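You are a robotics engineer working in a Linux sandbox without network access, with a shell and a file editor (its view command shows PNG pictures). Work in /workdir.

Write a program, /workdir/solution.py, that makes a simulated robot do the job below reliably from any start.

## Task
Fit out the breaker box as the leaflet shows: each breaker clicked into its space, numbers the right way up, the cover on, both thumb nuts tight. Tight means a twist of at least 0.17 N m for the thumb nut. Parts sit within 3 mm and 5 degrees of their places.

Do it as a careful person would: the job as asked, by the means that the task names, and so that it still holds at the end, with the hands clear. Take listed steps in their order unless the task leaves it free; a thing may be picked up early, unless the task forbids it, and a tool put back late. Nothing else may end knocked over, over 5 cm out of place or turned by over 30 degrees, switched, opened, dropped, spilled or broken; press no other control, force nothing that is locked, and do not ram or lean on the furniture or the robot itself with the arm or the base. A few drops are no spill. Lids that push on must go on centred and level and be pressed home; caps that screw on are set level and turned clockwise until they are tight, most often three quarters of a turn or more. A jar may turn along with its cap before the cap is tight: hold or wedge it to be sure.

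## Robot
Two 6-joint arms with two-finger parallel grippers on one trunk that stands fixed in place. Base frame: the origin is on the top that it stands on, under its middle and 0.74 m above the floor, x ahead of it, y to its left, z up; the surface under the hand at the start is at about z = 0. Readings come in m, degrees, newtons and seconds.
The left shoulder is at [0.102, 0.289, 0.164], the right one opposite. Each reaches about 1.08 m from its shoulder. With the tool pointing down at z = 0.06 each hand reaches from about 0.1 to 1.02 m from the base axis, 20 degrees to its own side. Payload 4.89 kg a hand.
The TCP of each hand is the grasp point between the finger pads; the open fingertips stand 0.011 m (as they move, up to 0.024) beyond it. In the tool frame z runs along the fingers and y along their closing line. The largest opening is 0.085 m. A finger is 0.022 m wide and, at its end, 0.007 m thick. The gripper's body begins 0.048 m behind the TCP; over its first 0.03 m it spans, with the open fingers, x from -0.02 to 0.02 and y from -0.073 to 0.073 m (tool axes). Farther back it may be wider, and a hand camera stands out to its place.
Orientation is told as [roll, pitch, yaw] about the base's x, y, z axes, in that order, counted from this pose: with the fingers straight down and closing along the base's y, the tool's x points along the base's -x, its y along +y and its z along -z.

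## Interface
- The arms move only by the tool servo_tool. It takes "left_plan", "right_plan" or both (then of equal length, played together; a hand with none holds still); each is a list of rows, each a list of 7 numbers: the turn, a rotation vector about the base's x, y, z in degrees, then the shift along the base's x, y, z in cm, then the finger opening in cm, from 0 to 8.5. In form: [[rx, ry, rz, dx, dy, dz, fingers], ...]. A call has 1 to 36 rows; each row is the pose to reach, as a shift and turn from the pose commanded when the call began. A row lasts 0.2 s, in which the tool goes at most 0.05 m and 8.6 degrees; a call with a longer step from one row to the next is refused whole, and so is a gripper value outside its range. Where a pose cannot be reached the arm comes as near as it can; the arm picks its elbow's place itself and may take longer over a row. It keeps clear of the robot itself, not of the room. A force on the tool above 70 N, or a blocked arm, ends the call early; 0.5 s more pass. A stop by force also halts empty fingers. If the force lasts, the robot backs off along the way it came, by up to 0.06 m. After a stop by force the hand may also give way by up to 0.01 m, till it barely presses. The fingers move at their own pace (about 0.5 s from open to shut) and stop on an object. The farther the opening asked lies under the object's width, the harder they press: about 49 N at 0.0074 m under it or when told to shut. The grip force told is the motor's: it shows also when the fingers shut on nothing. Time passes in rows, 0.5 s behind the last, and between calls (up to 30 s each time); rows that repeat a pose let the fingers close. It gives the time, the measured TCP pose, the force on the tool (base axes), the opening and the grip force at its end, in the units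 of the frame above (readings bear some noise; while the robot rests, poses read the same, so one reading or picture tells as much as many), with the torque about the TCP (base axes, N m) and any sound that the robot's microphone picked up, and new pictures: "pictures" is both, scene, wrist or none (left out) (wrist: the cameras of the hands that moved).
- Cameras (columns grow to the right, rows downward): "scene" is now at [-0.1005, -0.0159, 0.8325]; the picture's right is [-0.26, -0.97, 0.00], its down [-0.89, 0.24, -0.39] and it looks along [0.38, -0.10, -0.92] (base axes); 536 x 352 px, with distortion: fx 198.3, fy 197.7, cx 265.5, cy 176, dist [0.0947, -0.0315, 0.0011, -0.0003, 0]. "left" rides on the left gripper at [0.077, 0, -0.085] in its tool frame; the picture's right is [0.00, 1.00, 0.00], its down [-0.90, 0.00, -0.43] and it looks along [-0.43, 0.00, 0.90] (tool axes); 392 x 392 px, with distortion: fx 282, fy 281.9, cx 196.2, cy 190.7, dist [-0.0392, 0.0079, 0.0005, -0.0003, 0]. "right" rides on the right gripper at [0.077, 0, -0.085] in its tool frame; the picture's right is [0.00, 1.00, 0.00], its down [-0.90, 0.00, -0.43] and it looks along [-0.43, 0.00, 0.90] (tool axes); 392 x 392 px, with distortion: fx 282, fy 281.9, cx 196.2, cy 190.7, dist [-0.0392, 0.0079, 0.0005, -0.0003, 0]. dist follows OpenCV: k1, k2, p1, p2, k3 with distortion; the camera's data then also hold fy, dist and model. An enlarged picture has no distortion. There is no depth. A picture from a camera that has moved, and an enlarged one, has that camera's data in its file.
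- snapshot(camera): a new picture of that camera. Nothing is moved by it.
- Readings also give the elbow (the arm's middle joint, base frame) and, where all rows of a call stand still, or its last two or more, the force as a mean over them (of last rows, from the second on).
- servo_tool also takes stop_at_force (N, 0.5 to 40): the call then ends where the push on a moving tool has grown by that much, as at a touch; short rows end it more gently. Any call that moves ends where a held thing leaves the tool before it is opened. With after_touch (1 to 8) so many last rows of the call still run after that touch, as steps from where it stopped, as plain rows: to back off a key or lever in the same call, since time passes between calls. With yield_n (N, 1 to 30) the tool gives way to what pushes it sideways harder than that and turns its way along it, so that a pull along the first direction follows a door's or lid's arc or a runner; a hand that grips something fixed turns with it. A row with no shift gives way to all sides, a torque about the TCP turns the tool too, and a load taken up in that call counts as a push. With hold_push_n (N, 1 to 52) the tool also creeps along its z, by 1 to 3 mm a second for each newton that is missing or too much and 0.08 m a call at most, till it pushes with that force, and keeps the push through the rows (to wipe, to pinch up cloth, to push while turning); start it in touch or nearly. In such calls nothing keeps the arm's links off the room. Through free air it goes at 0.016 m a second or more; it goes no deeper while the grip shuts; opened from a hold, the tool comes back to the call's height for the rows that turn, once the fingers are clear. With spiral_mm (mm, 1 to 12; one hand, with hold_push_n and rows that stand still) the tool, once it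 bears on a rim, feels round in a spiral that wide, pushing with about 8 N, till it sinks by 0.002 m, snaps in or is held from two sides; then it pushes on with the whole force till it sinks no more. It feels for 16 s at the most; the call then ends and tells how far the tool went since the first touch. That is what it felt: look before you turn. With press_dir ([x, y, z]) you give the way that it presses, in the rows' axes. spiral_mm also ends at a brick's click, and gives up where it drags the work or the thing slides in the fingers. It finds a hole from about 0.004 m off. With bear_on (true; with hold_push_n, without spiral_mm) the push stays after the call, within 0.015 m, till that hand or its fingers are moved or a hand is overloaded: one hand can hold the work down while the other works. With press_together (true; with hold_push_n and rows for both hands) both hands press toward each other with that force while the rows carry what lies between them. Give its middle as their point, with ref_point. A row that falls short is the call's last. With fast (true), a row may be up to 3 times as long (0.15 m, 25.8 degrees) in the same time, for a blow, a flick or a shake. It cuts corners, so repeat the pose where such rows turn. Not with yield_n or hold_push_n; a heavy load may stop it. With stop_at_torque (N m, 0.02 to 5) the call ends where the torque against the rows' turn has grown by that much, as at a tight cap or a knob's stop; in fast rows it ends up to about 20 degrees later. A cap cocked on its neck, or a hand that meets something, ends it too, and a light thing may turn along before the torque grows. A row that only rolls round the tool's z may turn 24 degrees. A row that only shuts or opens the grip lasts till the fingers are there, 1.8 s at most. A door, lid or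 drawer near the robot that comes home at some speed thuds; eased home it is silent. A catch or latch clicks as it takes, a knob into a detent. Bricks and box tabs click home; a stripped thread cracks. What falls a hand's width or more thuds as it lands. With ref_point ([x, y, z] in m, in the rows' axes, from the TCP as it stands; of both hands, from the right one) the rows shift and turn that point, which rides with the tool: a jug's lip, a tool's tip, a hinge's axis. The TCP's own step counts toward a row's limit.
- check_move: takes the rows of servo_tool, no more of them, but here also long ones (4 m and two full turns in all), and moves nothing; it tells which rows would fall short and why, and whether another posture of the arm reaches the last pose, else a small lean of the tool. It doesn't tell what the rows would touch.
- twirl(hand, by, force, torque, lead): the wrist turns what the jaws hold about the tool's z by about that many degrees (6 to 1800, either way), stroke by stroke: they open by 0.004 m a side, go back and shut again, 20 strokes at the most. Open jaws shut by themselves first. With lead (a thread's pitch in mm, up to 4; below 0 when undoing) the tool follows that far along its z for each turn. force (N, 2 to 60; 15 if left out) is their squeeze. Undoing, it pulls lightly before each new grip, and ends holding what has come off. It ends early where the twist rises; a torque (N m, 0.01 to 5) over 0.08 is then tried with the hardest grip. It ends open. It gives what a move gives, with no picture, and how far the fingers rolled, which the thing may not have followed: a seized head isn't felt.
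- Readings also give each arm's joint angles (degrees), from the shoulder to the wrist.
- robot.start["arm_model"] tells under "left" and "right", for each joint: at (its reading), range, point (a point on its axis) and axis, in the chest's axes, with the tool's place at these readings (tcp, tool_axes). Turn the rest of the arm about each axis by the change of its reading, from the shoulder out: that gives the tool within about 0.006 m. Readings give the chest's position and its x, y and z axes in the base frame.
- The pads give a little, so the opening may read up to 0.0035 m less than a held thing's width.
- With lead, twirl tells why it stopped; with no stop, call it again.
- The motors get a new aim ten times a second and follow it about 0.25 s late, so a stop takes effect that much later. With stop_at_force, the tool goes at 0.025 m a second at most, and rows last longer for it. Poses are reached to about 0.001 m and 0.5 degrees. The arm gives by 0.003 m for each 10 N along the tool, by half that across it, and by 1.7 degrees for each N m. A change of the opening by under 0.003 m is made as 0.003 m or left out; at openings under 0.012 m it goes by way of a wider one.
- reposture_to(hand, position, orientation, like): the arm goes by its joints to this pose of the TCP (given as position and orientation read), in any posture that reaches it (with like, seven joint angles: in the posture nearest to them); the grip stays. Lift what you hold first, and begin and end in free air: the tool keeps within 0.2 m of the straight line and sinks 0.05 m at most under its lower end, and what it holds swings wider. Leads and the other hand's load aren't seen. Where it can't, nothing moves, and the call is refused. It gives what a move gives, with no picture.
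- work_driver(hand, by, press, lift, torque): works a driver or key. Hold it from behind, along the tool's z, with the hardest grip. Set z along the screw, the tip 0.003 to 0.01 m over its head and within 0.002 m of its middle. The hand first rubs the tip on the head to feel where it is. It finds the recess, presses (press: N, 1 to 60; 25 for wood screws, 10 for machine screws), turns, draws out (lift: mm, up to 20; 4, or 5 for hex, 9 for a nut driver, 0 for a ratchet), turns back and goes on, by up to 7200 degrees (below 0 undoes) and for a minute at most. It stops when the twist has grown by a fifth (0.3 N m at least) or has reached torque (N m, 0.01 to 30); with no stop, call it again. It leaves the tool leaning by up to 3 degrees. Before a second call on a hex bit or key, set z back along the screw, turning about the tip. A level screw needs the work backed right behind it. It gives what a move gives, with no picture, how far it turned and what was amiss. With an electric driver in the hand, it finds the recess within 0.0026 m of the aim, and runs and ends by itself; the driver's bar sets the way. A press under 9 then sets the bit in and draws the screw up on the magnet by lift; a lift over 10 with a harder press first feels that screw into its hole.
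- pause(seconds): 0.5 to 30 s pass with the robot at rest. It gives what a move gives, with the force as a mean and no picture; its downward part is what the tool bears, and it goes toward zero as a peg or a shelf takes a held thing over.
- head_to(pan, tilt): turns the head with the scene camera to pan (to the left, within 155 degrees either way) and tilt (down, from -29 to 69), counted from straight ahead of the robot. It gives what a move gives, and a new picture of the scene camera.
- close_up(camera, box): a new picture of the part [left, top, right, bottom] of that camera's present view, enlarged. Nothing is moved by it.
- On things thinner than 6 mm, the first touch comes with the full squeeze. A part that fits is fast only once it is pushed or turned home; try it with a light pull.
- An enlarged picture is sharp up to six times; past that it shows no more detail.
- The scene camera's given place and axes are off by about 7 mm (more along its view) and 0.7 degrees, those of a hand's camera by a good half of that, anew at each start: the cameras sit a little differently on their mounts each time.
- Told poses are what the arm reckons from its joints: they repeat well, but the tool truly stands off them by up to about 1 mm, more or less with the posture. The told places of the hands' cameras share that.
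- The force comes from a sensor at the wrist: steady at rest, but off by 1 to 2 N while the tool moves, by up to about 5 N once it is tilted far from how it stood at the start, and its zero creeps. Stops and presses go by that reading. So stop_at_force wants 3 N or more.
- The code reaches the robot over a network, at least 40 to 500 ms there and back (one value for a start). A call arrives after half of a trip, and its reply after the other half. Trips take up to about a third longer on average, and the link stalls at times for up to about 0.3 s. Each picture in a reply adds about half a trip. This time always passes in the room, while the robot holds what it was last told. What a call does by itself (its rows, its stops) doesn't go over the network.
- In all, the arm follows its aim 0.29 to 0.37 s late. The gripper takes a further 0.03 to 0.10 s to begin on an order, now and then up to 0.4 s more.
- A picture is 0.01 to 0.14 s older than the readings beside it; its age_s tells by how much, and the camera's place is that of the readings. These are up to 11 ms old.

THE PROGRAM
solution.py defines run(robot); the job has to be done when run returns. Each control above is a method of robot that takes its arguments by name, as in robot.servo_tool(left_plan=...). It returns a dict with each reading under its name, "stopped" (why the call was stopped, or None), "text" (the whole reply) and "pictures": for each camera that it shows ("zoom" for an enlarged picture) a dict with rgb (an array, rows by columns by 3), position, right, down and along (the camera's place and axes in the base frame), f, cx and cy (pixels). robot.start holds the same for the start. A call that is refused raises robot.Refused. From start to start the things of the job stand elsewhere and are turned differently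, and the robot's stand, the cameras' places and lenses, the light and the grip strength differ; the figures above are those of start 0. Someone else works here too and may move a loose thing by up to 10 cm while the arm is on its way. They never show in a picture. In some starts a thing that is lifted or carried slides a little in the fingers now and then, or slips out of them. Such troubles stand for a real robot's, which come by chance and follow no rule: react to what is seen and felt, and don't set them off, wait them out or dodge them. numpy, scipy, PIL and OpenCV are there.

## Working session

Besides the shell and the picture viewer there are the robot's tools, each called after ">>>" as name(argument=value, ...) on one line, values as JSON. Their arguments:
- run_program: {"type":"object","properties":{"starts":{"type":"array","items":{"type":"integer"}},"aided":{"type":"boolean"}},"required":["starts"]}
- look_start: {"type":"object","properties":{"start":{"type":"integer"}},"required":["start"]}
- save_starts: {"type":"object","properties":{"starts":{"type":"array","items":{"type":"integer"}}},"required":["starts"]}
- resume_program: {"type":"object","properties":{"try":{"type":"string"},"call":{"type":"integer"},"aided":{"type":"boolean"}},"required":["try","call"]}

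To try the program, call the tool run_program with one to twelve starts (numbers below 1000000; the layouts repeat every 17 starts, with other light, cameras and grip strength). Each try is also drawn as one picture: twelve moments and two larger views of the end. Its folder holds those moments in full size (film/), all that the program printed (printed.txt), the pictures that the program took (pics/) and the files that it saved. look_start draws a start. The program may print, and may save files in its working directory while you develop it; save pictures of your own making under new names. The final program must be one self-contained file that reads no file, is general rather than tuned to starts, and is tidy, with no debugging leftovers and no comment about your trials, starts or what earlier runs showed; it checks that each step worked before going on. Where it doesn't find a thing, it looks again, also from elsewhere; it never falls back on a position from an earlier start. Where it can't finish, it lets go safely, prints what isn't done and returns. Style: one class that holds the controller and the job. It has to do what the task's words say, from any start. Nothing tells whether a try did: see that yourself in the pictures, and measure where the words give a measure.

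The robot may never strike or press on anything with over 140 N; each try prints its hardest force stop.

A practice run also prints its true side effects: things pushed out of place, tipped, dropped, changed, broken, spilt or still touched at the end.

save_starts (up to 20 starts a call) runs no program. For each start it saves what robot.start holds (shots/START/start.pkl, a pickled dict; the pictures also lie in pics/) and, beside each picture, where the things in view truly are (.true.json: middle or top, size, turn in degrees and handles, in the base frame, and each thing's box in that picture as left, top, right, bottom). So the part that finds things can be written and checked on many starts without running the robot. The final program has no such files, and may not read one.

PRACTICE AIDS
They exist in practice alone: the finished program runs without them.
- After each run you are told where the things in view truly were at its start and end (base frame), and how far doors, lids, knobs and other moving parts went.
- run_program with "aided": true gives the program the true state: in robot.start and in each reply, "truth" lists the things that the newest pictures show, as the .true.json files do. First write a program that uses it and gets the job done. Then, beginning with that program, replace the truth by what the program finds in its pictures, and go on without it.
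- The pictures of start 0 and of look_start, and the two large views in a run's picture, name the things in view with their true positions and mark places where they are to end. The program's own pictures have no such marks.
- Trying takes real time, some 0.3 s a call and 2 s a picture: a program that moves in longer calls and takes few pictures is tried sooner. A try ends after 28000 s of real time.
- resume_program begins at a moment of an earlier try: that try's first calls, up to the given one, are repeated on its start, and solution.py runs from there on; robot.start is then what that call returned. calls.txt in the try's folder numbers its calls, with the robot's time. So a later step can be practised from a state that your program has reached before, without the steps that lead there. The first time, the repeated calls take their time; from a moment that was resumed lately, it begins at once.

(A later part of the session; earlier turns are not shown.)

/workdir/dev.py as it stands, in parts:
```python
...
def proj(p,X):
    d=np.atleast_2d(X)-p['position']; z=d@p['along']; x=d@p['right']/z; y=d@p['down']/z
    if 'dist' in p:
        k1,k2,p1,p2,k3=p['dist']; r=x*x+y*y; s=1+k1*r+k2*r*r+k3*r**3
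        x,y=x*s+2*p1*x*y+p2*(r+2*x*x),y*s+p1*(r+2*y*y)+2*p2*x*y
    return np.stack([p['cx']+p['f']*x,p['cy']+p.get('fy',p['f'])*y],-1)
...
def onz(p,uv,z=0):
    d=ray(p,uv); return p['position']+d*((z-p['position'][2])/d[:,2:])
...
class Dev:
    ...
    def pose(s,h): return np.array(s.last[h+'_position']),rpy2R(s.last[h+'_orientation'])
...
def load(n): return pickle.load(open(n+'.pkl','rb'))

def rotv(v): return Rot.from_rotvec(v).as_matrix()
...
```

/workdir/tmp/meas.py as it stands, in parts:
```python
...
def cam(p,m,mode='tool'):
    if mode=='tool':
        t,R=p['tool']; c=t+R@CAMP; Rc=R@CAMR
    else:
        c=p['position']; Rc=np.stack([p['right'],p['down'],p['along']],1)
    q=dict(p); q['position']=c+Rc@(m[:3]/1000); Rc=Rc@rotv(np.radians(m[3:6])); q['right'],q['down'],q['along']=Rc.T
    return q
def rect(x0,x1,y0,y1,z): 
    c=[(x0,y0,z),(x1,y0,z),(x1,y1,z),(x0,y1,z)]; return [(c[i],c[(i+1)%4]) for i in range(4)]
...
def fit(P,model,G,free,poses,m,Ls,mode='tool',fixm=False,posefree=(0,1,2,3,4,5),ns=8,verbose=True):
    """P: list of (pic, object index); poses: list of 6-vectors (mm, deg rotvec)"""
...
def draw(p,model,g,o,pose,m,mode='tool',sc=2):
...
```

View /workdir/tmp/a.png

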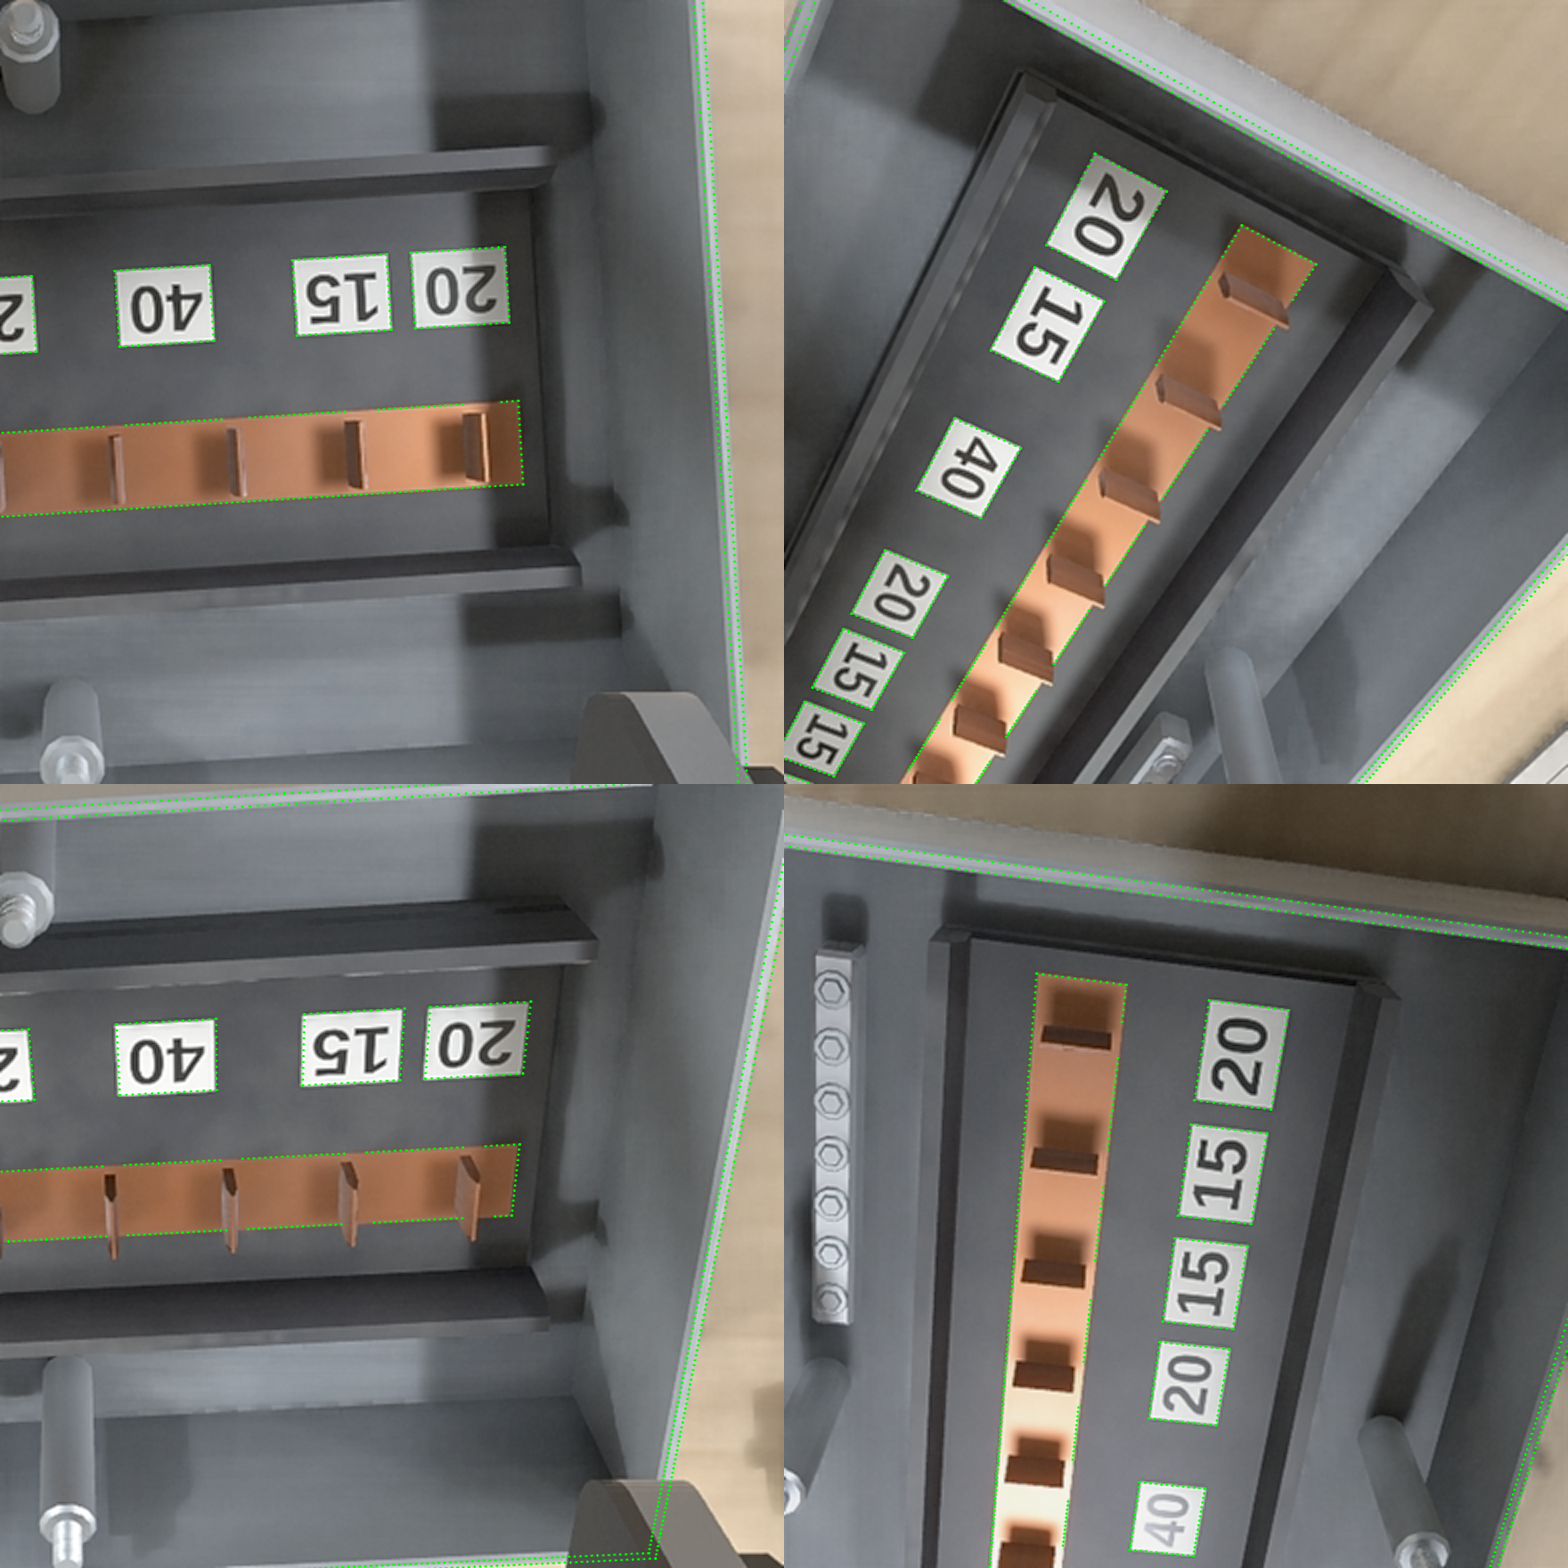

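```bash
cd /workdir; cat > tmp/mbox2.py <<'E'
from meas import *
fs=sorted(glob.glob('runs/005_start0/box[0-5]*.pkl'))+sorted(glob.glob('runs/006_start0/box*.pkl'))
P=[load(f[:-4]) for f in fs]; PP=[(p,0) for p in P if 'dist' not in p]
def circ(x,y,z,r,n=12):
    a=np.linspace(0,2*np.pi,n+1); c=np.c_[x+r*np.cos(a),y+r*np.sin(a),z+0*a]; return [(c[i],c[i+1]) for i in range(n)]
def labs(g,o):
    s=[]
    for k in(-3.5,-2.5,-1,0.5,1.5,2.5,3.5): s+=rect(k*25.4-g['lw'],k*25.4+g['lw'],g['ly0'],g['ly1'],g['pz'])
    s+=rect(-g['bx'],g['bx'],g['by0'],g['by1'],g['pz']+g['bz'])
    H=g['H']
    boxes=[((-125,-85,0),(125,-83,H)),((-125,83,0),(125,85,H)),((-125,-85,0),(-123,85,H)),((123,-85,0),(125,85,H))]
    boxes+=[((k*25.4-1,7,0),(k*25.4+1,22,19)) for k in np.arange(-3.5,4)]+[((-104,-43,0),(104,-39,g['rz']-3)),((-104,39,0),(104,43,g['rz']-3))]
    s+=rect(-g['X'],g['X'],-g['Y'],g['Y'],H)+rect(-g['Xi'],g['Xi'],-g['Yi'],g['Yi'],H)+rect(-g['X'],g['X'],-g['Y'],g['Y'],g['z0'])
    if g.get('more'):
        for sg in(1,-1):
            s+=[((-100,sg*g['ry1'],g['rz']),(100,sg*g['ry1'],g['rz'])),((-100,sg*g['ry0'],g['rz0']),(100,sg*g['ry0'],g['rz0']))]
            s+=circ(0,sg*g['sy'],g['sz'],g['sr'])+circ(0,sg*g['sy'],g['tz'],g['tr'])
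        for k in np.arange(-3.5,4): s+=[((k*25.4,8,g['blz']),(k*25.4,21,g['blz']))]
    return s,boxes
g=dict(lw=10.1,ly0=-27,ly1=-11,pz=11,bx=100.1,by0=6,by1=24,bz=0,H=56,X=125,Y=85,Xi=122.5,Yi=82.5,z0=0,rz=25,ry1=43,ry0=38.6,rz0=21,sy=69,sz=56,sr=5.5,tz=67,tr=2.5,blz=23)
ps=[[255.6,-90.05,0.4,0,0,-86.95]]; m=[4.3,-2.8,5.8,-0.18,0.22,0.3]
fr=['lw','ly0','ly1','bx','by0','by1','H','X','Y','Xi','Yi','z0']
for mode in('cam','tool'):
    g,ps,m=fit(PP,labs,g,fr,ps,m,[3,2,2],mode=mode,posefree=(0,1,2,5,3,4))
    print(mode,{k:round(float(g[k]),2) for k in fr},ps,m)
g['more']=1; fr=['rz','ry1','ry0','rz0','sy','sz','sr','tz','tr','blz']
g,ps,m=fit(PP,labs,g,fr,ps,m,[4,3,2,2],posefree=(),fixm=True)
print({k:round(float(g[k]),2) for k in fr})
pickle.dump((g,ps,m),open('tmp/boxfit.pkl','wb'))
cv2.imwrite('tmp/a.png',np.vstack([np.hstack([draw(P[i],labs,g,0,ps[0],m) for i in r]) for r in([8,7],[4,11])]))
E
python3 tmp/mbox2.py
```

```text
L 3 n 3150 mad 0.201
L 2 n 3126 mad 0.178
L 2 n 3124 mad 0.175
cam {'lw': 10.08, 'ly0': -26.47, 'ly1': -10.31, 'bx': 99.97, 'by0': 6.66, 'by1': 24.6, 'H': 55.31, 'X': 124.95, 'Y': 84.43, 'Xi': 121.9, 'Yi': 82.37, 'z0': 1.3} [[254.941 -90.185   0.553   0.032   0.298 -87.11 ]] [ 4.683 -2.491  6.282 -0.1    0.14   0.38 ]
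L 3 n 3091 mad 0.249
L 2 n 3102 mad 0.214
L 2 n 3098 mad 0.209
tool {'lw': 10.09, 'ly0': -25.63, 'ly1': -9.46, 'bx': 99.96, 'by0': 7.5, 'by1': 25.44, 'H': 55.03, 'X': 125.08, 'Y': 84.32, 'Xi': 122.0, 'Yi': 82.28, 'z0': 0.23} [[255.234 -90.017   0.461   0.018   0.046 -87.048]] [ 4.361 -2.622  6.526 -0.136  0.17   0.382]
L 4 n 4543 mad 0.329
L 3 n 4602 mad 0.307
L 2 n 4394 mad 0.272
L 2 n 4381 mad 0.269
{'rz': 23.02, 'ry1': 42.9, 'ry0': 37.36, 'rz0': 15.15, 'sy': 68.63, 'sz': 54.95, 'sr': 5.83, 'tz': 65.28, 'tr': 2.67, 'blz': 21.79}
```

View /workdir/tmp/a.png

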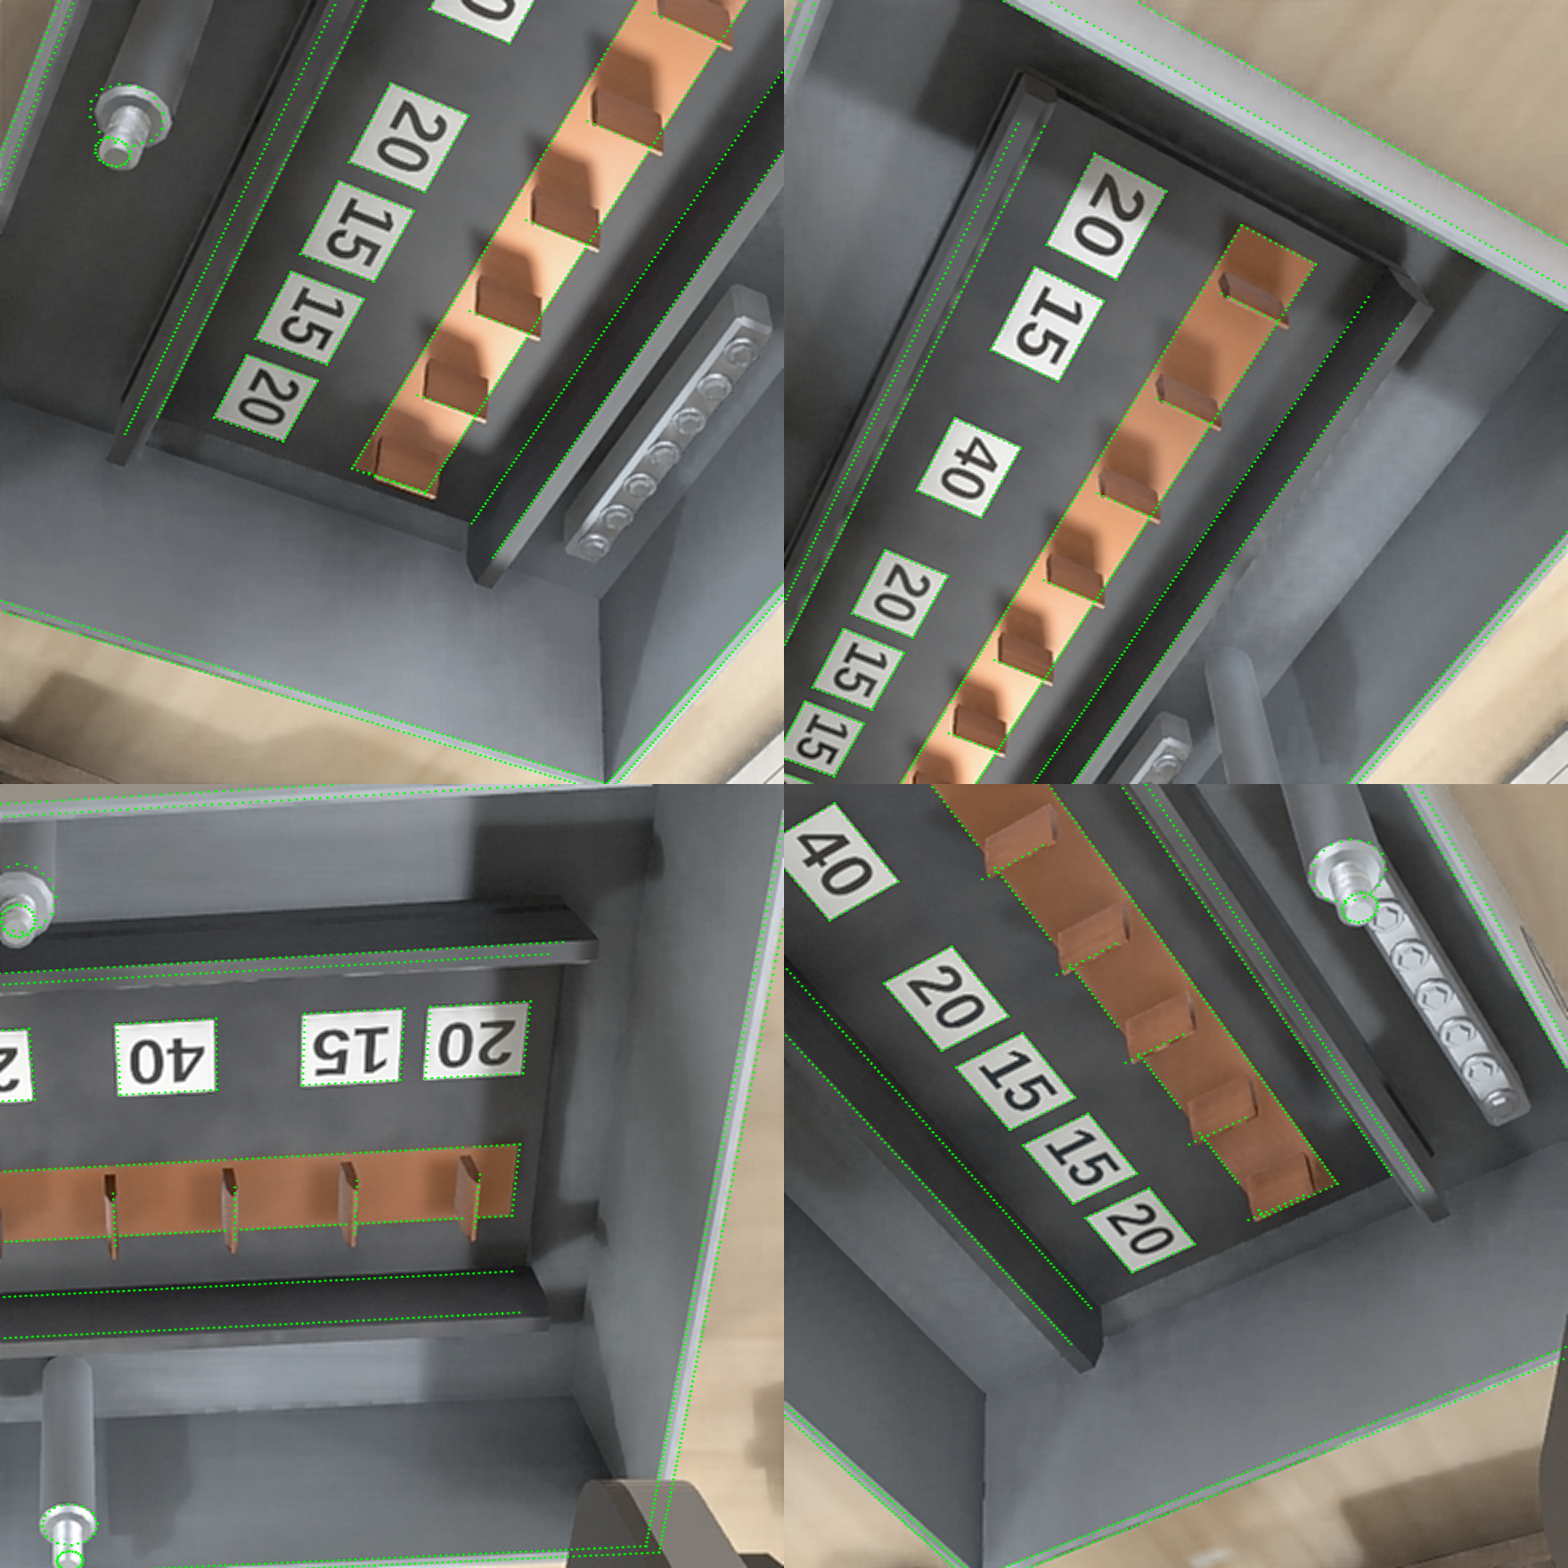

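```bash
cd /workdir; cat >> tmp/meas.py <<'E'
def tomo(P,pose,m,axis,rng,ua,ub,res,mode='tool',sc=1):
    # axis: index averaged along; ua,ub=(axis,lo,hi)
    R=rotv(np.radians(pose[3:])); A=np.arange(ua[1],ua[2],res); B=np.arange(ub[2],ub[1],-res); out=np.zeros((len(B),len(A))); cnt=out+1e-3
    for p in P:
        q=cam(p,m,mode); acc=np.zeros((len(B),len(A),3)); w=np.zeros((len(B),len(A)))
        for t in rng:
            X=np.zeros((len(B),len(A),3)); X[...,axis]=t; X[...,ua[0]]=A[None]; X[...,ub[0]]=B[:,None]
            uv=proj(q,(X.reshape(-1,3)@R.T+pose[:3])/1000).reshape(len(B),len(A),2).astype(np.float32)
            ok=(uv.min(2)>1)&(uv.max(2)<390)
            acc+=cv2.remap(np.sqrt(p['rgb'].astype(np.float32)),uv[...,0],uv[...,1],cv2.INTER_CUBIC)*ok[...,None]; w+=ok
        if w.min()<2: continue
        acc/=w[...,None]; g=np.sqrt((np.gradient(acc,axis=0)**2+np.gradient(acc,axis=1)**2).sum(2))/res
        out+=np.minimum(g,1.5)**1.5; cnt+=1
    out/=cnt; im=cv2.applyColorMap(np.clip(out/np.percentile(out,99.9)*255,0,255).astype(np.uint8),cv2.COLORMAP_INFERNO)
    for a in range(int(np.ceil(ua[1]/2)*2),int(ua[2]),2):
        x=int((a-ua[1])/res); im[::4,x]=(120,120,120); 
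        if a%4==0: cv2.putText(im,str(a),(x,12),0,0.4,(255,255,255))
    for b in range(int(np.ceil(ub[1]/2)*2),int(ub[2]),2):
        y=min(int((ub[2]-b)/res),len(B)-1); im[y,::4]=(120,120,120); cv2.putText(im,str(b),(0,y),0,0.4,(255,255,255))
    return im
E
cat > tmp/t1.py <<'E'
from meas import *
fs=sorted(glob.glob('runs/005_start0/box[0-5]*.pkl'))+sorted(glob.glob('runs/006_start0/box*.pkl'))
P=[load(f[:-4]) for f in fs]; P=[p for p in P if 'dist' not in p]
g,ps,m=pickle.load(open('tmp/boxfit.pkl','rb'))
xs=np.r_[np.linspace(-70,-30,8),np.linspace(30,70,8)]
r=0.05
ims=[tomo(P,ps[0],m,0,xs,(1,-52,-30),(2,6,30),r),tomo(P,ps[0],m,0,xs,(1,30,52),(2,6,30),r),tomo(P,ps[0],m,1,np.linspace(11,19,5),(0,27,49),(2,6,30),r)]
ims2=[tomo(P,ps[0],m,0,xs,(1,-94,-72),(2,44,68),r),tomo(P,ps[0],m,0,xs,(1,72,94),(2,44,68),r),tomo(P,ps[0],m,1,np.linspace(-40,40,9),(0,-134,-112),(2,44,68),r)]
cv2.imwrite('tmp/a.png',np.vstack([np.hstack(ims),np.hstack(ims2)]))
E
python3 tmp/t1.py
```

```text
(no output)
```

View /workdir/tmp/a.png

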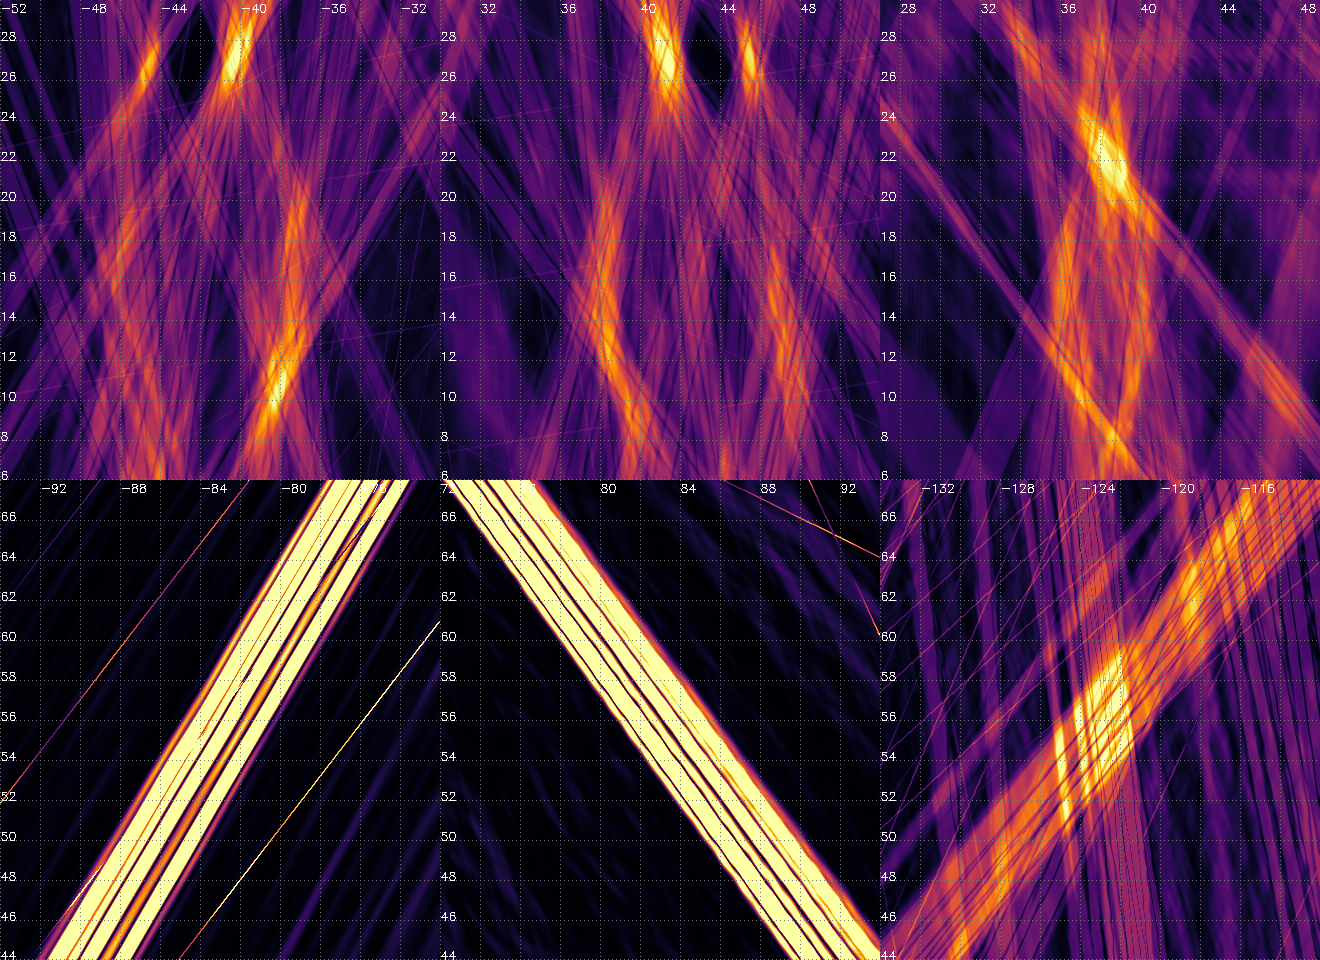

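```bash
cd /workdir; cat > tmp/mbrk.py <<'E'
from meas import *
g,ps,m=pickle.load(open('tmp/boxfit.pkl','rb'))
L=lambda n:load('runs/006_start0/'+n)
def cub(lo,hi,skipbottom=False):
    (a,b,c),(d,e,f)=lo,hi
    return ([] if skipbottom else rect(a,d,b,e,c))+rect(a,d,b,e,f)+[((x,y,c),(x,y,f)) for x in(a,d) for y in(b,e)]
def model(g,o):
    w=g['w2'] if o==3 else g['w']; tw=g['tw2'] if o==3 else g['tw']
    B=[((-w,-g['l'],0),(w,g['l'],g['h'])),((-w,g['n0'],g['h']),(w,g['n1'],g['nh'])),((-tw,g['t0'],g['nh']),(tw,g['t1'],g['th']))]
    s=cub(*B[0],o==0)+cub(*B[1],True)+cub(*B[2],True)
    s=[e for e in s if not(e[0][2]==g['h']==e[1][2] and e[0][1]!=e[1][1])]
    for x in(-w,w): s+=[((x,-g['l'],g['h']),(x,g['n0'],g['h'])),((x,g['l'],g['h']),(x,g['n1'],g['h']))]
    if o<2: s+=rect(-g['lx'],g['lx'],g['ly0'],g['ly1'],g['nh']+0.1)
    return s,B
G=dict(w=12.4,w2=25,l=38,h=44,n0=-22,n1=22,nh=60,tw=5,tw2=19,t0=-2,t1=8,th=69,lx=9.5,ly0=-19,ly1=-9)
def lying(name,z,A,B,C,w):
    # A: bottom corner at slot end, B: bottom corner at label end, C: shoulder corner at slot end (top face)
    q=cam(L(name),m); a,b,c=[onz(q,(np.array(u)/0.8286)%392,z)[0]*1000 for u in(A,B,C)]
    y=(a-b)/np.linalg.norm(a-b); zz=c-a; zz-=(zz@y)*y; print(name,np.linalg.norm(a-b),np.linalg.norm(zz)); zz/=np.linalg.norm(zz); x=np.cross(y,zz)
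    return [*((a+b)/2-[0,0,w]),*Rot.from_matrix(np.c_[x,y,zz]).as_rotvec(degrees=True)]
poses=[[268.6,189,9.5,0,0,-93],lying('brk2_1',0.034,(291,744),(63,692),(257,874),12.4),
  lying('brk5_2',0.030,(1522,1375),(1544,1590),(1374,1360),12.4),lying('brk3_3',0.059,(568,1030),(530,1279),(421,987),25)]
P=[(L(f'brk{v}_{o}'),o) for o in range(4) for v in range(7) if glob.glob(f'runs/006_start0/brk{v}_{o}.pkl')]
g,ps,_=fit(P,model,G,[],poses,m,[14,10,7,5],fixm=True)
fr=list(G)
g,ps,_=fit(P,model,G,fr,ps,m,[7,5,4,3,2,2],fixm=True)
print({k:round(float(g[k]),2) for k in fr}); print(ps)
for p in ps: print(p[:3]+rotv(np.radians(p[3:]))@[0,0,34.5], rotv(np.radians(p[3:])).round(3).tolist())
pickle.dump((g,ps),open('tmp/brkfit.pkl','wb'))
n=len(P); idx=[2,3,8,12,14,18,21,22,23]
cv2.imwrite('tmp/a.png',np.vstack([np.hstack([draw(P[i][0],model,g,P[i][1],ps[P[i][1]],m,sc=1.5) for i in idx[r:r+3]]) for r in(0,3,6)]))
E
python3 tmp/mbrk.py
```

```text
brk2_1 74.98065793476691 43.75093224761345
brk5_2 79.93561404140668 42.18634084011976
brk3_3 74.49313860349278 42.95061657128764
L 14 n 3901 mad 2.032
L 10 n 3978 mad 1.758
L 7 n 3924 mad 1.53
L 5 n 3843 mad 1.21
L 7 n 3923 mad 1.063
L 5 n 3820 mad 0.893
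L 4 n 3758 mad 0.793
L 3 n 3635 mad 0.712
L 2 n 3443 mad 0.589
L 2 n 3516 mad 0.562
{'w': 11.46, 'w2': 24.18, 'l': 37.95, 'h': 44.84, 'n0': -21.94, 'n1': 21.95, 'nh': 59.89, 'tw': 4.87, 'tw2': 23022970168533.84, 't0': -4.01, 't1': 5.75, 'th': 68.75, 'lx': 10.02, 'ly0': -18.67, 'ly1': -9.61}
[[268.058 188.907   8.629  -1.184  -0.806 -93.062]
 [251.73  276.514  21.327   9.811  89.92   -9.893]
 [346.818 314.144  20.126 -72.004 -72.55  -58.471]
 [189.587 296.939  33.864  11.429 -89.208  11.944]]
[268.223 189.66   43.12 ] [[-0.053, 0.999, 0.005], [-0.998, -0.054, 0.022], [0.022, -0.004, 1.0]]
[285.406 269.024  21.144] [[-0.006, 0.217, 0.976], [-0.0, 0.976, -0.217], [-1.0, -0.002, -0.005]]
[343.361 348.281  16.525] [[0.082, 0.992, -0.1], [0.113, 0.091, 0.989], [0.99, -0.093, -0.104]]
[156.246 288.071  34.032] [[0.003, -0.257, -0.966], [0.006, 0.966, -0.257], [1.0, -0.005, 0.005]]/workdir/tmp/meas.py:48: RuntimeWarning: invalid value encountered in divide
  uv=proj(q,W); e=proj(q,W+D@R.T*1e-4)-uv; e/=np.linalg.norm(e,axis=1,keepdims=True); n=np.stack([e[:,1],-e[:,0]],1)
Traceback (most recent call last):
  File "/workdir/tmp/mbrk.py", line 31, in <module>
    cv2.imwrite('tmp/a.png',np.vstack([np.hstack([draw(P[i][0],model,g,P[i][1],ps[P[i][1]],m,sc=1.5) for i in idx[r:r+3]]) for r in(0,3,6)]))
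                                                  ~~~~^^^^^^^^^^^^^^^^^^^^^^^^^^^^^^^^^^^^^^^^^^^^^^
  File "/workdir/tmp/meas.py", line 71, in draw
    X=a+np.linspace(0,1,max(3,int(np.linalg.norm(b-a)/1.2)))[:,None]*(b-a); X=X[~hidden((q['position']*1000-pose[:3])@R,X,boxes)]
        ~~~~~~~~~~~^^^^^^^^^^^^^^^^^^^^^^^^^^^^^^^^^^^^^^^^^
numpy._core._exceptions._ArrayMemoryError: Unable to allocate 279. TiB for an array with shape (38371616947556,) and data type float64
```

View /workdir/tmp/a.png

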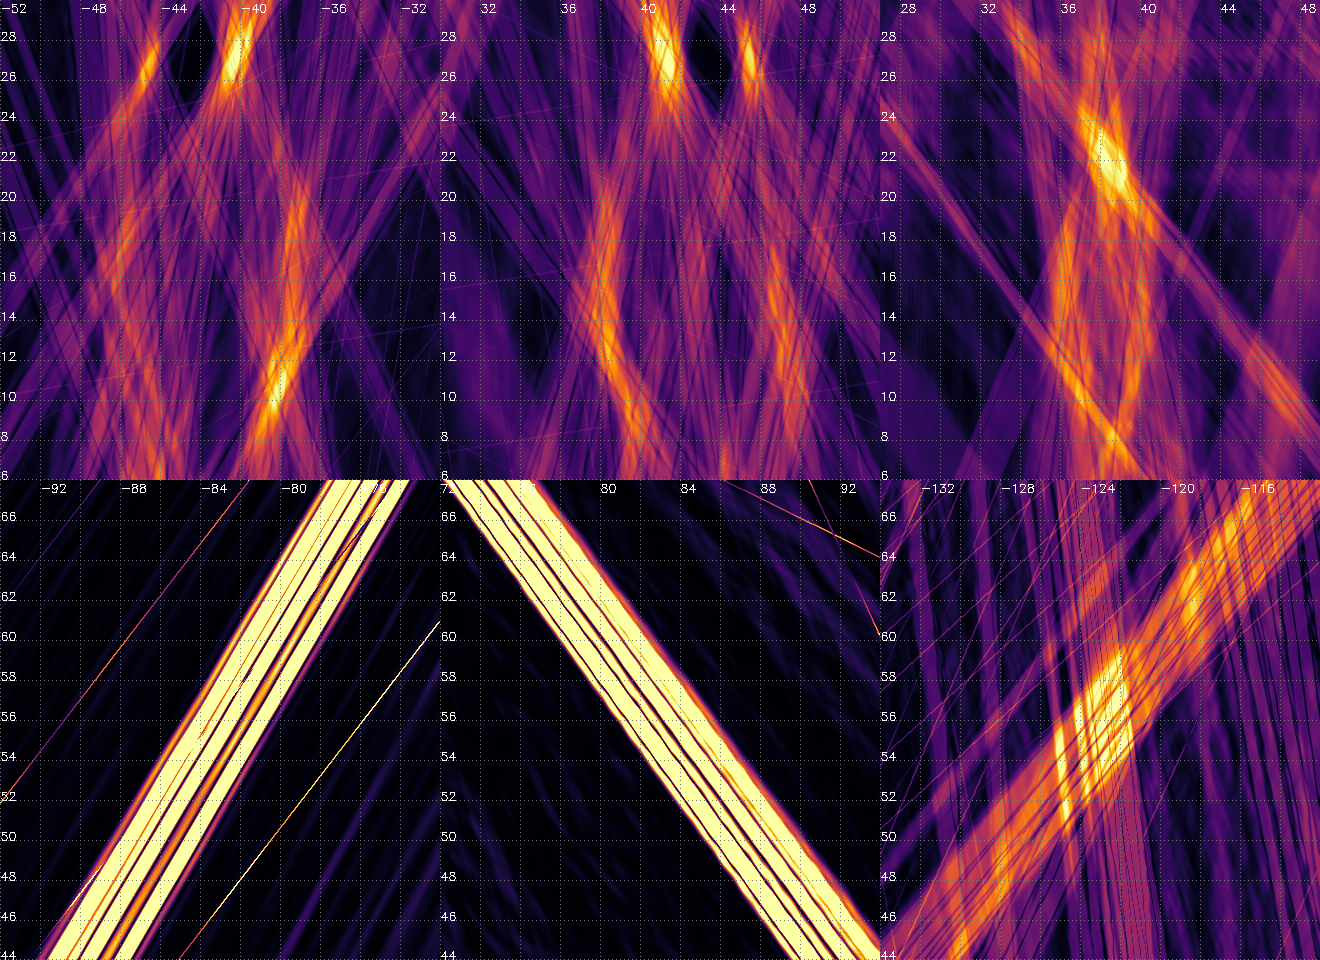

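```bash
cd /workdir; sed -i "s/^fr=list(G)/fr=[k for k in G if k!='tw2']/; s/t0=-2,t1=8/t0=-3,t1=7/; s/w=12.4,w2=25,l=38,h=44/w=12,w2=24.6,l=38,h=45/" tmp/mbrk.py; python3 tmp/mbrk.py | tail -9
```

```text
{'w': 11.44, 'w2': 24.19, 'l': 37.96, 'h': 44.83, 'n0': -21.94, 'n1': 21.95, 'nh': 59.9, 'tw': 5.04, 't0': -4.1, 't1': 5.95, 'th': 68.54, 'lx': 10.02, 'ly0': -18.66, 'ly1': -9.6}
[[268.068 188.903   8.601  -1.176  -0.835 -93.056]
 [251.755 276.507  21.314   9.808  89.844  -9.91 ]
 [346.791 314.132  20.152 -72.032 -72.53  -58.492]
 [189.613 296.977  33.882  11.48  -89.142  11.792]]
[268.217 189.664  43.092] [[-0.053, 0.999, 0.004], [-0.998, -0.053, 0.022], [0.022, -0.003, 1.0]]
[285.431 269.011  21.177] [[-0.004, 0.217, 0.976], [-0.001, 0.976, -0.217], [-1.0, -0.002, -0.004]]
[343.355 348.271  16.551] [[0.082, 0.992, -0.1], [0.113, 0.09, 0.99], [0.99, -0.093, -0.104]]
[156.263 288.145  34.082] [[0.005, -0.256, -0.967], [0.004, 0.967, -0.256], [1.0, -0.003, 0.006]]
```

View /workdir/tmp/a.png

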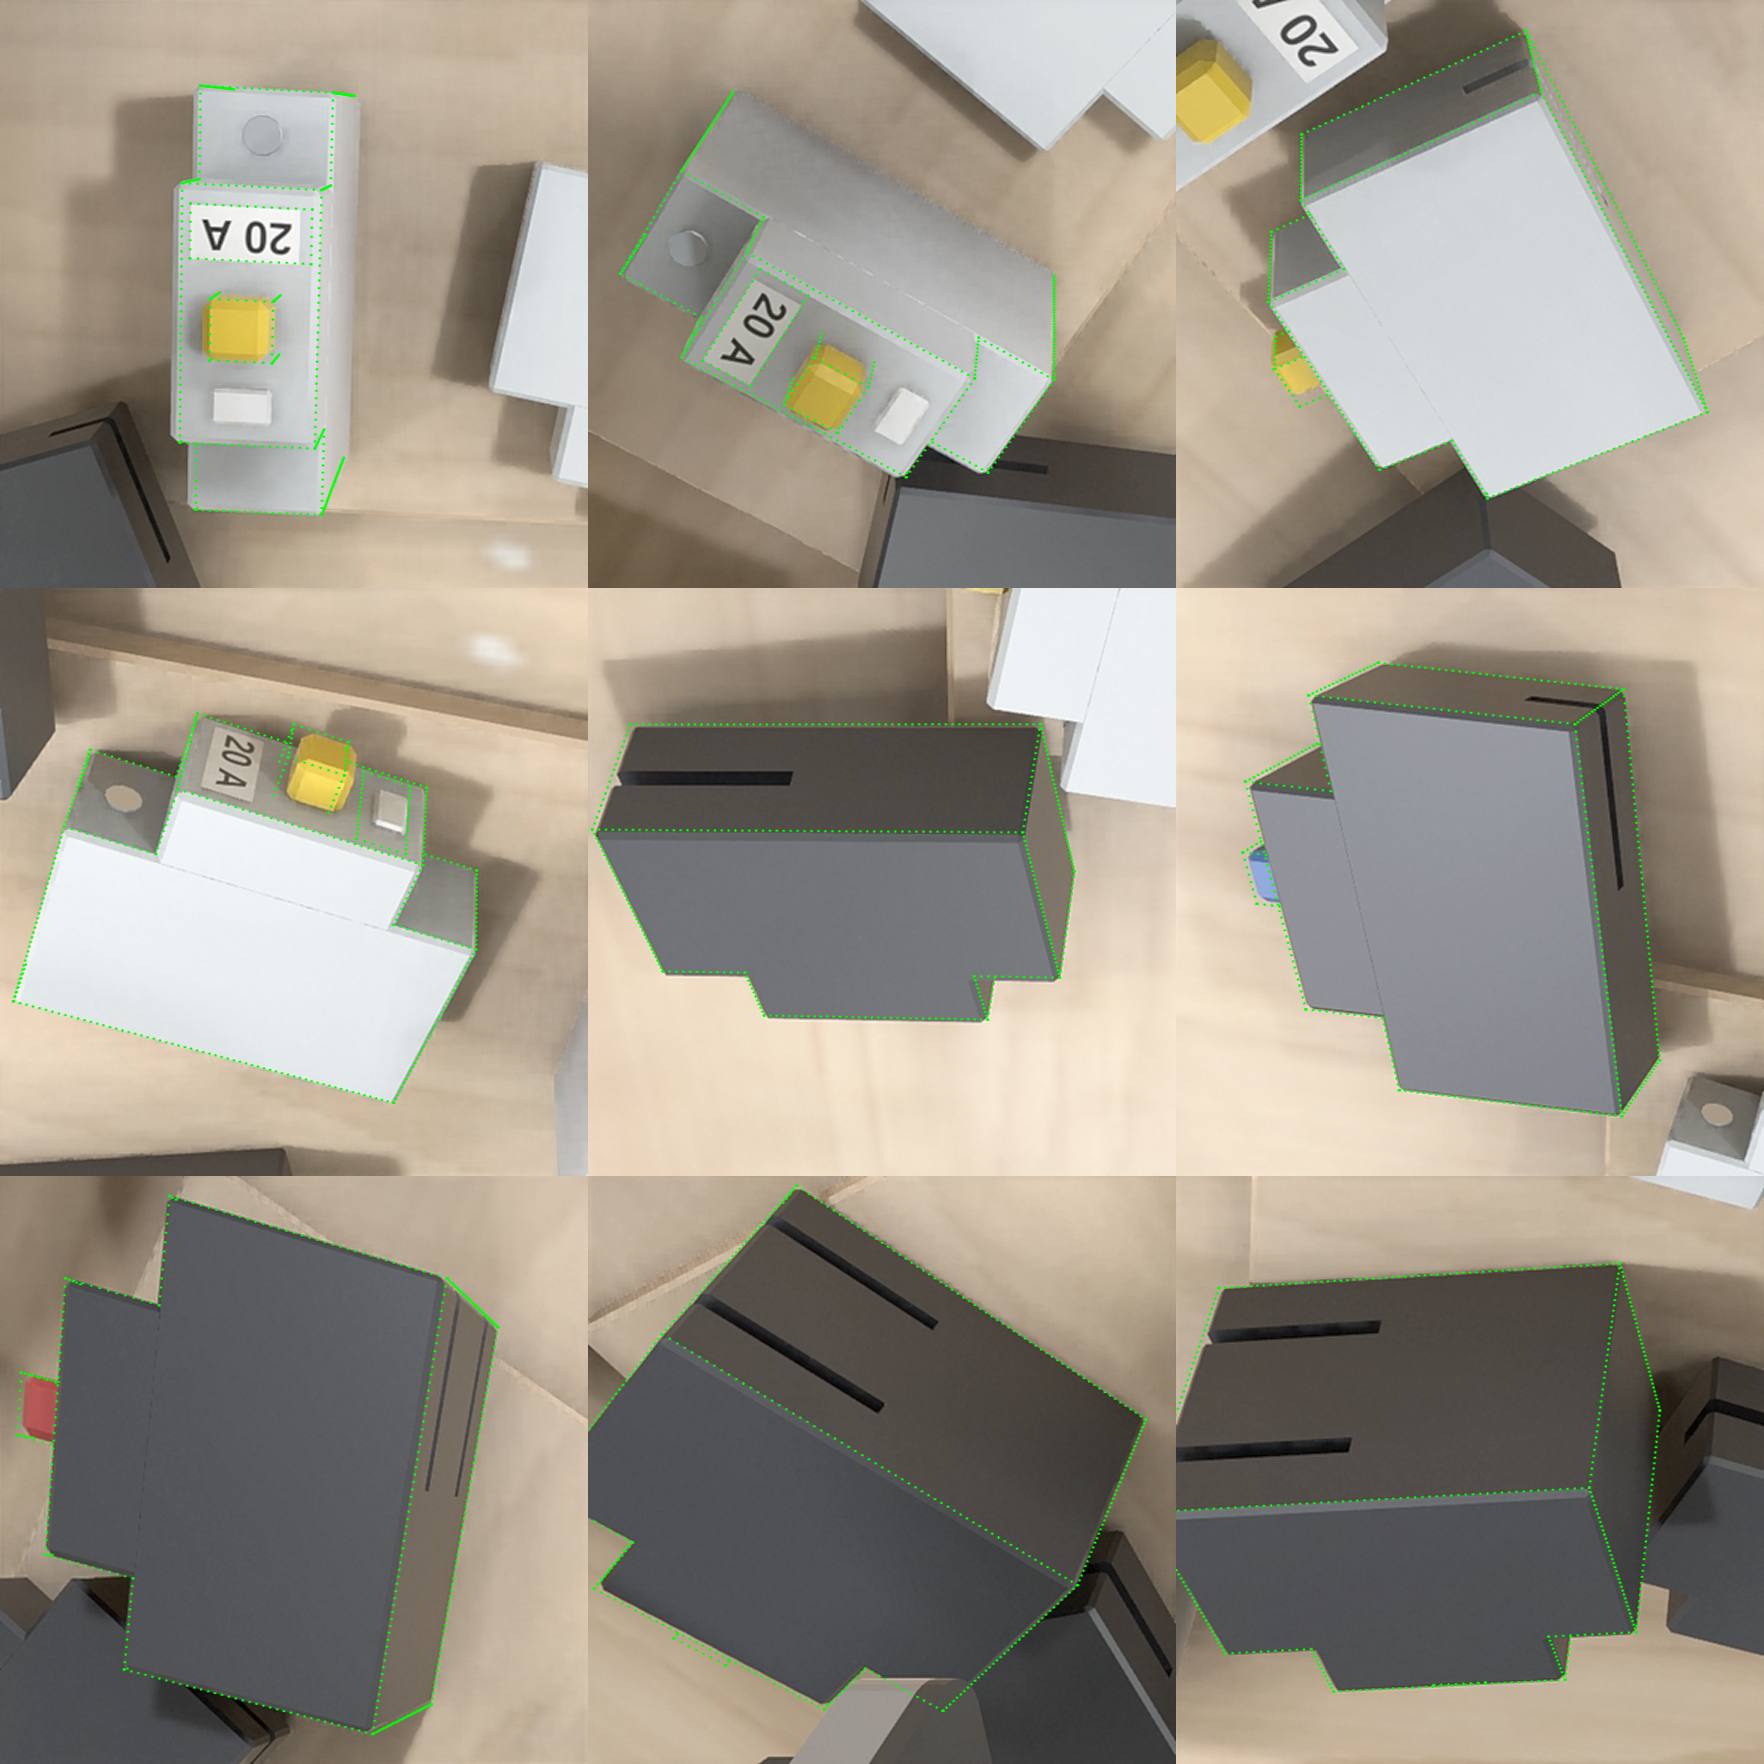

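```bash
cd /workdir; cat > tmp/mcov.py <<'E'
from meas import *
g,ps,m=pickle.load(open('tmp/boxfit.pkl','rb'))
gb,pb=pickle.load(open('tmp/brkfit.pkl','rb'))
L=lambda n:load('runs/006_start0/'+n)
# rectified faces of the breakers
def face(p,pose,O,U,V,w,h,s=6,mm=m):
    q=cam(p,mm); a,b=np.meshgrid(np.arange(0,w,1/s),np.arange(0,h,1/s)); X=np.array(O)+a[...,None]*U+b[...,None]*V
    uv=proj(q,(X.reshape(-1,3)@rotv(np.radians(pose[3:])).T+pose[:3])/1000).reshape(*a.shape,2).astype(np.float32)
    im=cv2.remap(p['rgb'][:,:,::-1],uv[...,0],uv[...,1],cv2.INTER_CUBIC); im=(255*(im/255.)**0.6).astype(np.uint8)
    for x in range(0,w,10): im[::3,x*s]=(0,255,0)
    for y in range(0,h,10): im[y*s,::3]=(0,255,0)
    return im
ex,ey,ez=np.eye(3)
ims=[face(L('brk2_0'),pb[0],[-20,40,60],ex,-ey,40,80),face(L('brk2_0'),pb[0],[-20,40,68],ex,-ey,40,80),face(L('brk2_0'),pb[0],[-20,40,45],ex,-ey,40,80),face(L('brk0_2'),pb[2],[-20,40,0],ex,-ey,40,80),face(L('brk5_3'),pb[3],[-30,40,0],ex,-ey,60,80),face(L('brk5_0'),pb[0],[-20,38,70],ex,-ez,40,80),face(L('brk2_1'),pb[1],[-5,40,0],ez,-ey,70,80)]
cv2.imwrite('tmp/b.png',np.hstack(ims))
fs=sorted(glob.glob('runs/005_start0/cov*.pkl')); P=[load(f[:-4]) for f in fs]; PP=[(p,0) for p in P]
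def circ(x,y,z,r,n=10):
    a=np.linspace(0,2*np.pi,n+1); c=np.c_[x+r*np.cos(a),y+r*np.sin(a),z+0*a]; return [(c[i],c[i+1]) for i in range(n)]
def model(g,o):
    t=g['t']
    s=rect(-g['X'],g['X'],-g['Y'],g['Y'],t)+rect(-g['sx'],g['sx'],-g['sy'],g['sy'],t)
    for sg in(1,-1):
        s+=circ(0,sg*g['hy'],t,g['hr'])
        if g.get('more'):
            s+=rect(sg*g['lx']-g['lw'],sg*g['lx']+g['lw'],sg*g['ly']-g['lh'],sg*g['ly']+g['lh'],t)
            s+=rect(sg*g['tx0'],sg*g['tx1'],-g['ty'],g['ty'],g['tz'])+[((sg*x,y,t),(sg*x,y,g['tz'])) for x in(g['tx0'],g['tx1']) for y in(-g['ty'],g['ty'])]
    return s,[((g['tx0'],-g['ty'],0),(g['tx1'],g['ty'],g['tz'])),((-g['tx1'],-g['ty'],0),(-g['tx0'],g['ty'],g['tz']))]
G=dict(t=2,X=125,Y=85,sx=103,sy=23,hy=69,hr=4.2,lx=60,ly=52,lw=25,lh=13,tx0=122,tx1=125,ty=30,tz=26)
g,ps,mr=fit([x for x in PP if 'dist' in x[0]],model,G,[],[[298,-455,23,0,0,-95]],np.zeros(6),[10,7,5,3],posefree=(0,1,5))
print(ps,mr)
fr=['sx','sy','hy','hr']
g,ps,mr=fit(PP,model,G,fr,ps,mr,[5,4,3,2],posefree=(0,1,2,5))
print({k:round(float(g[k]),2) for k in fr},ps,mr)
g['more']=1; fr=['sx','sy','hy','hr','lx','ly','lw','lh','tx0','tx1','ty','tz']
g,ps,mr=fit(PP,model,g,fr,ps,mr,[12,8,5,4,3,2],posefree=(0,1,2,5))
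print({k:round(float(g[k]),2) for k in fr},ps,mr)
cv2.imwrite('tmp/a.png',np.vstack([np.hstack([draw(P[i],model,g,0,ps[0],mr,sc=1.5) for i in r]) for r in([1,2,4],[5,7,8])]))
E
python3 tmp/mcov.py | grep -v "^L"
```

```text
[[ 298.625 -455.244   23.       0.       0.     -94.923]] [-1.564  0.966 -2.214  0.137 -0.051  0.041]
{'sx': 102.32, 'sy': 22.9, 'hy': 67.89, 'hr': 4.23} [[ 298.633 -455.319   22.756    0.       0.     -94.869]] [-1.7    0.963 -1.52   0.189 -0.069  0.   ]
{'sx': 102.34, 'sy': 22.89, 'hy': 67.86, 'hr': 4.25, 'lx': 59.96, 'ly': 55.02, 'lw': 24.93, 'lh': 10.96, 'tx0': 122.15, 'tx1': 122.15, 'ty': 29.76, 'tz': 26.55} [[ 298.47  -455.427   22.788    0.       0.     -95.079]] [-1.434  0.468 -1.378  0.106 -0.123  0.184]
```

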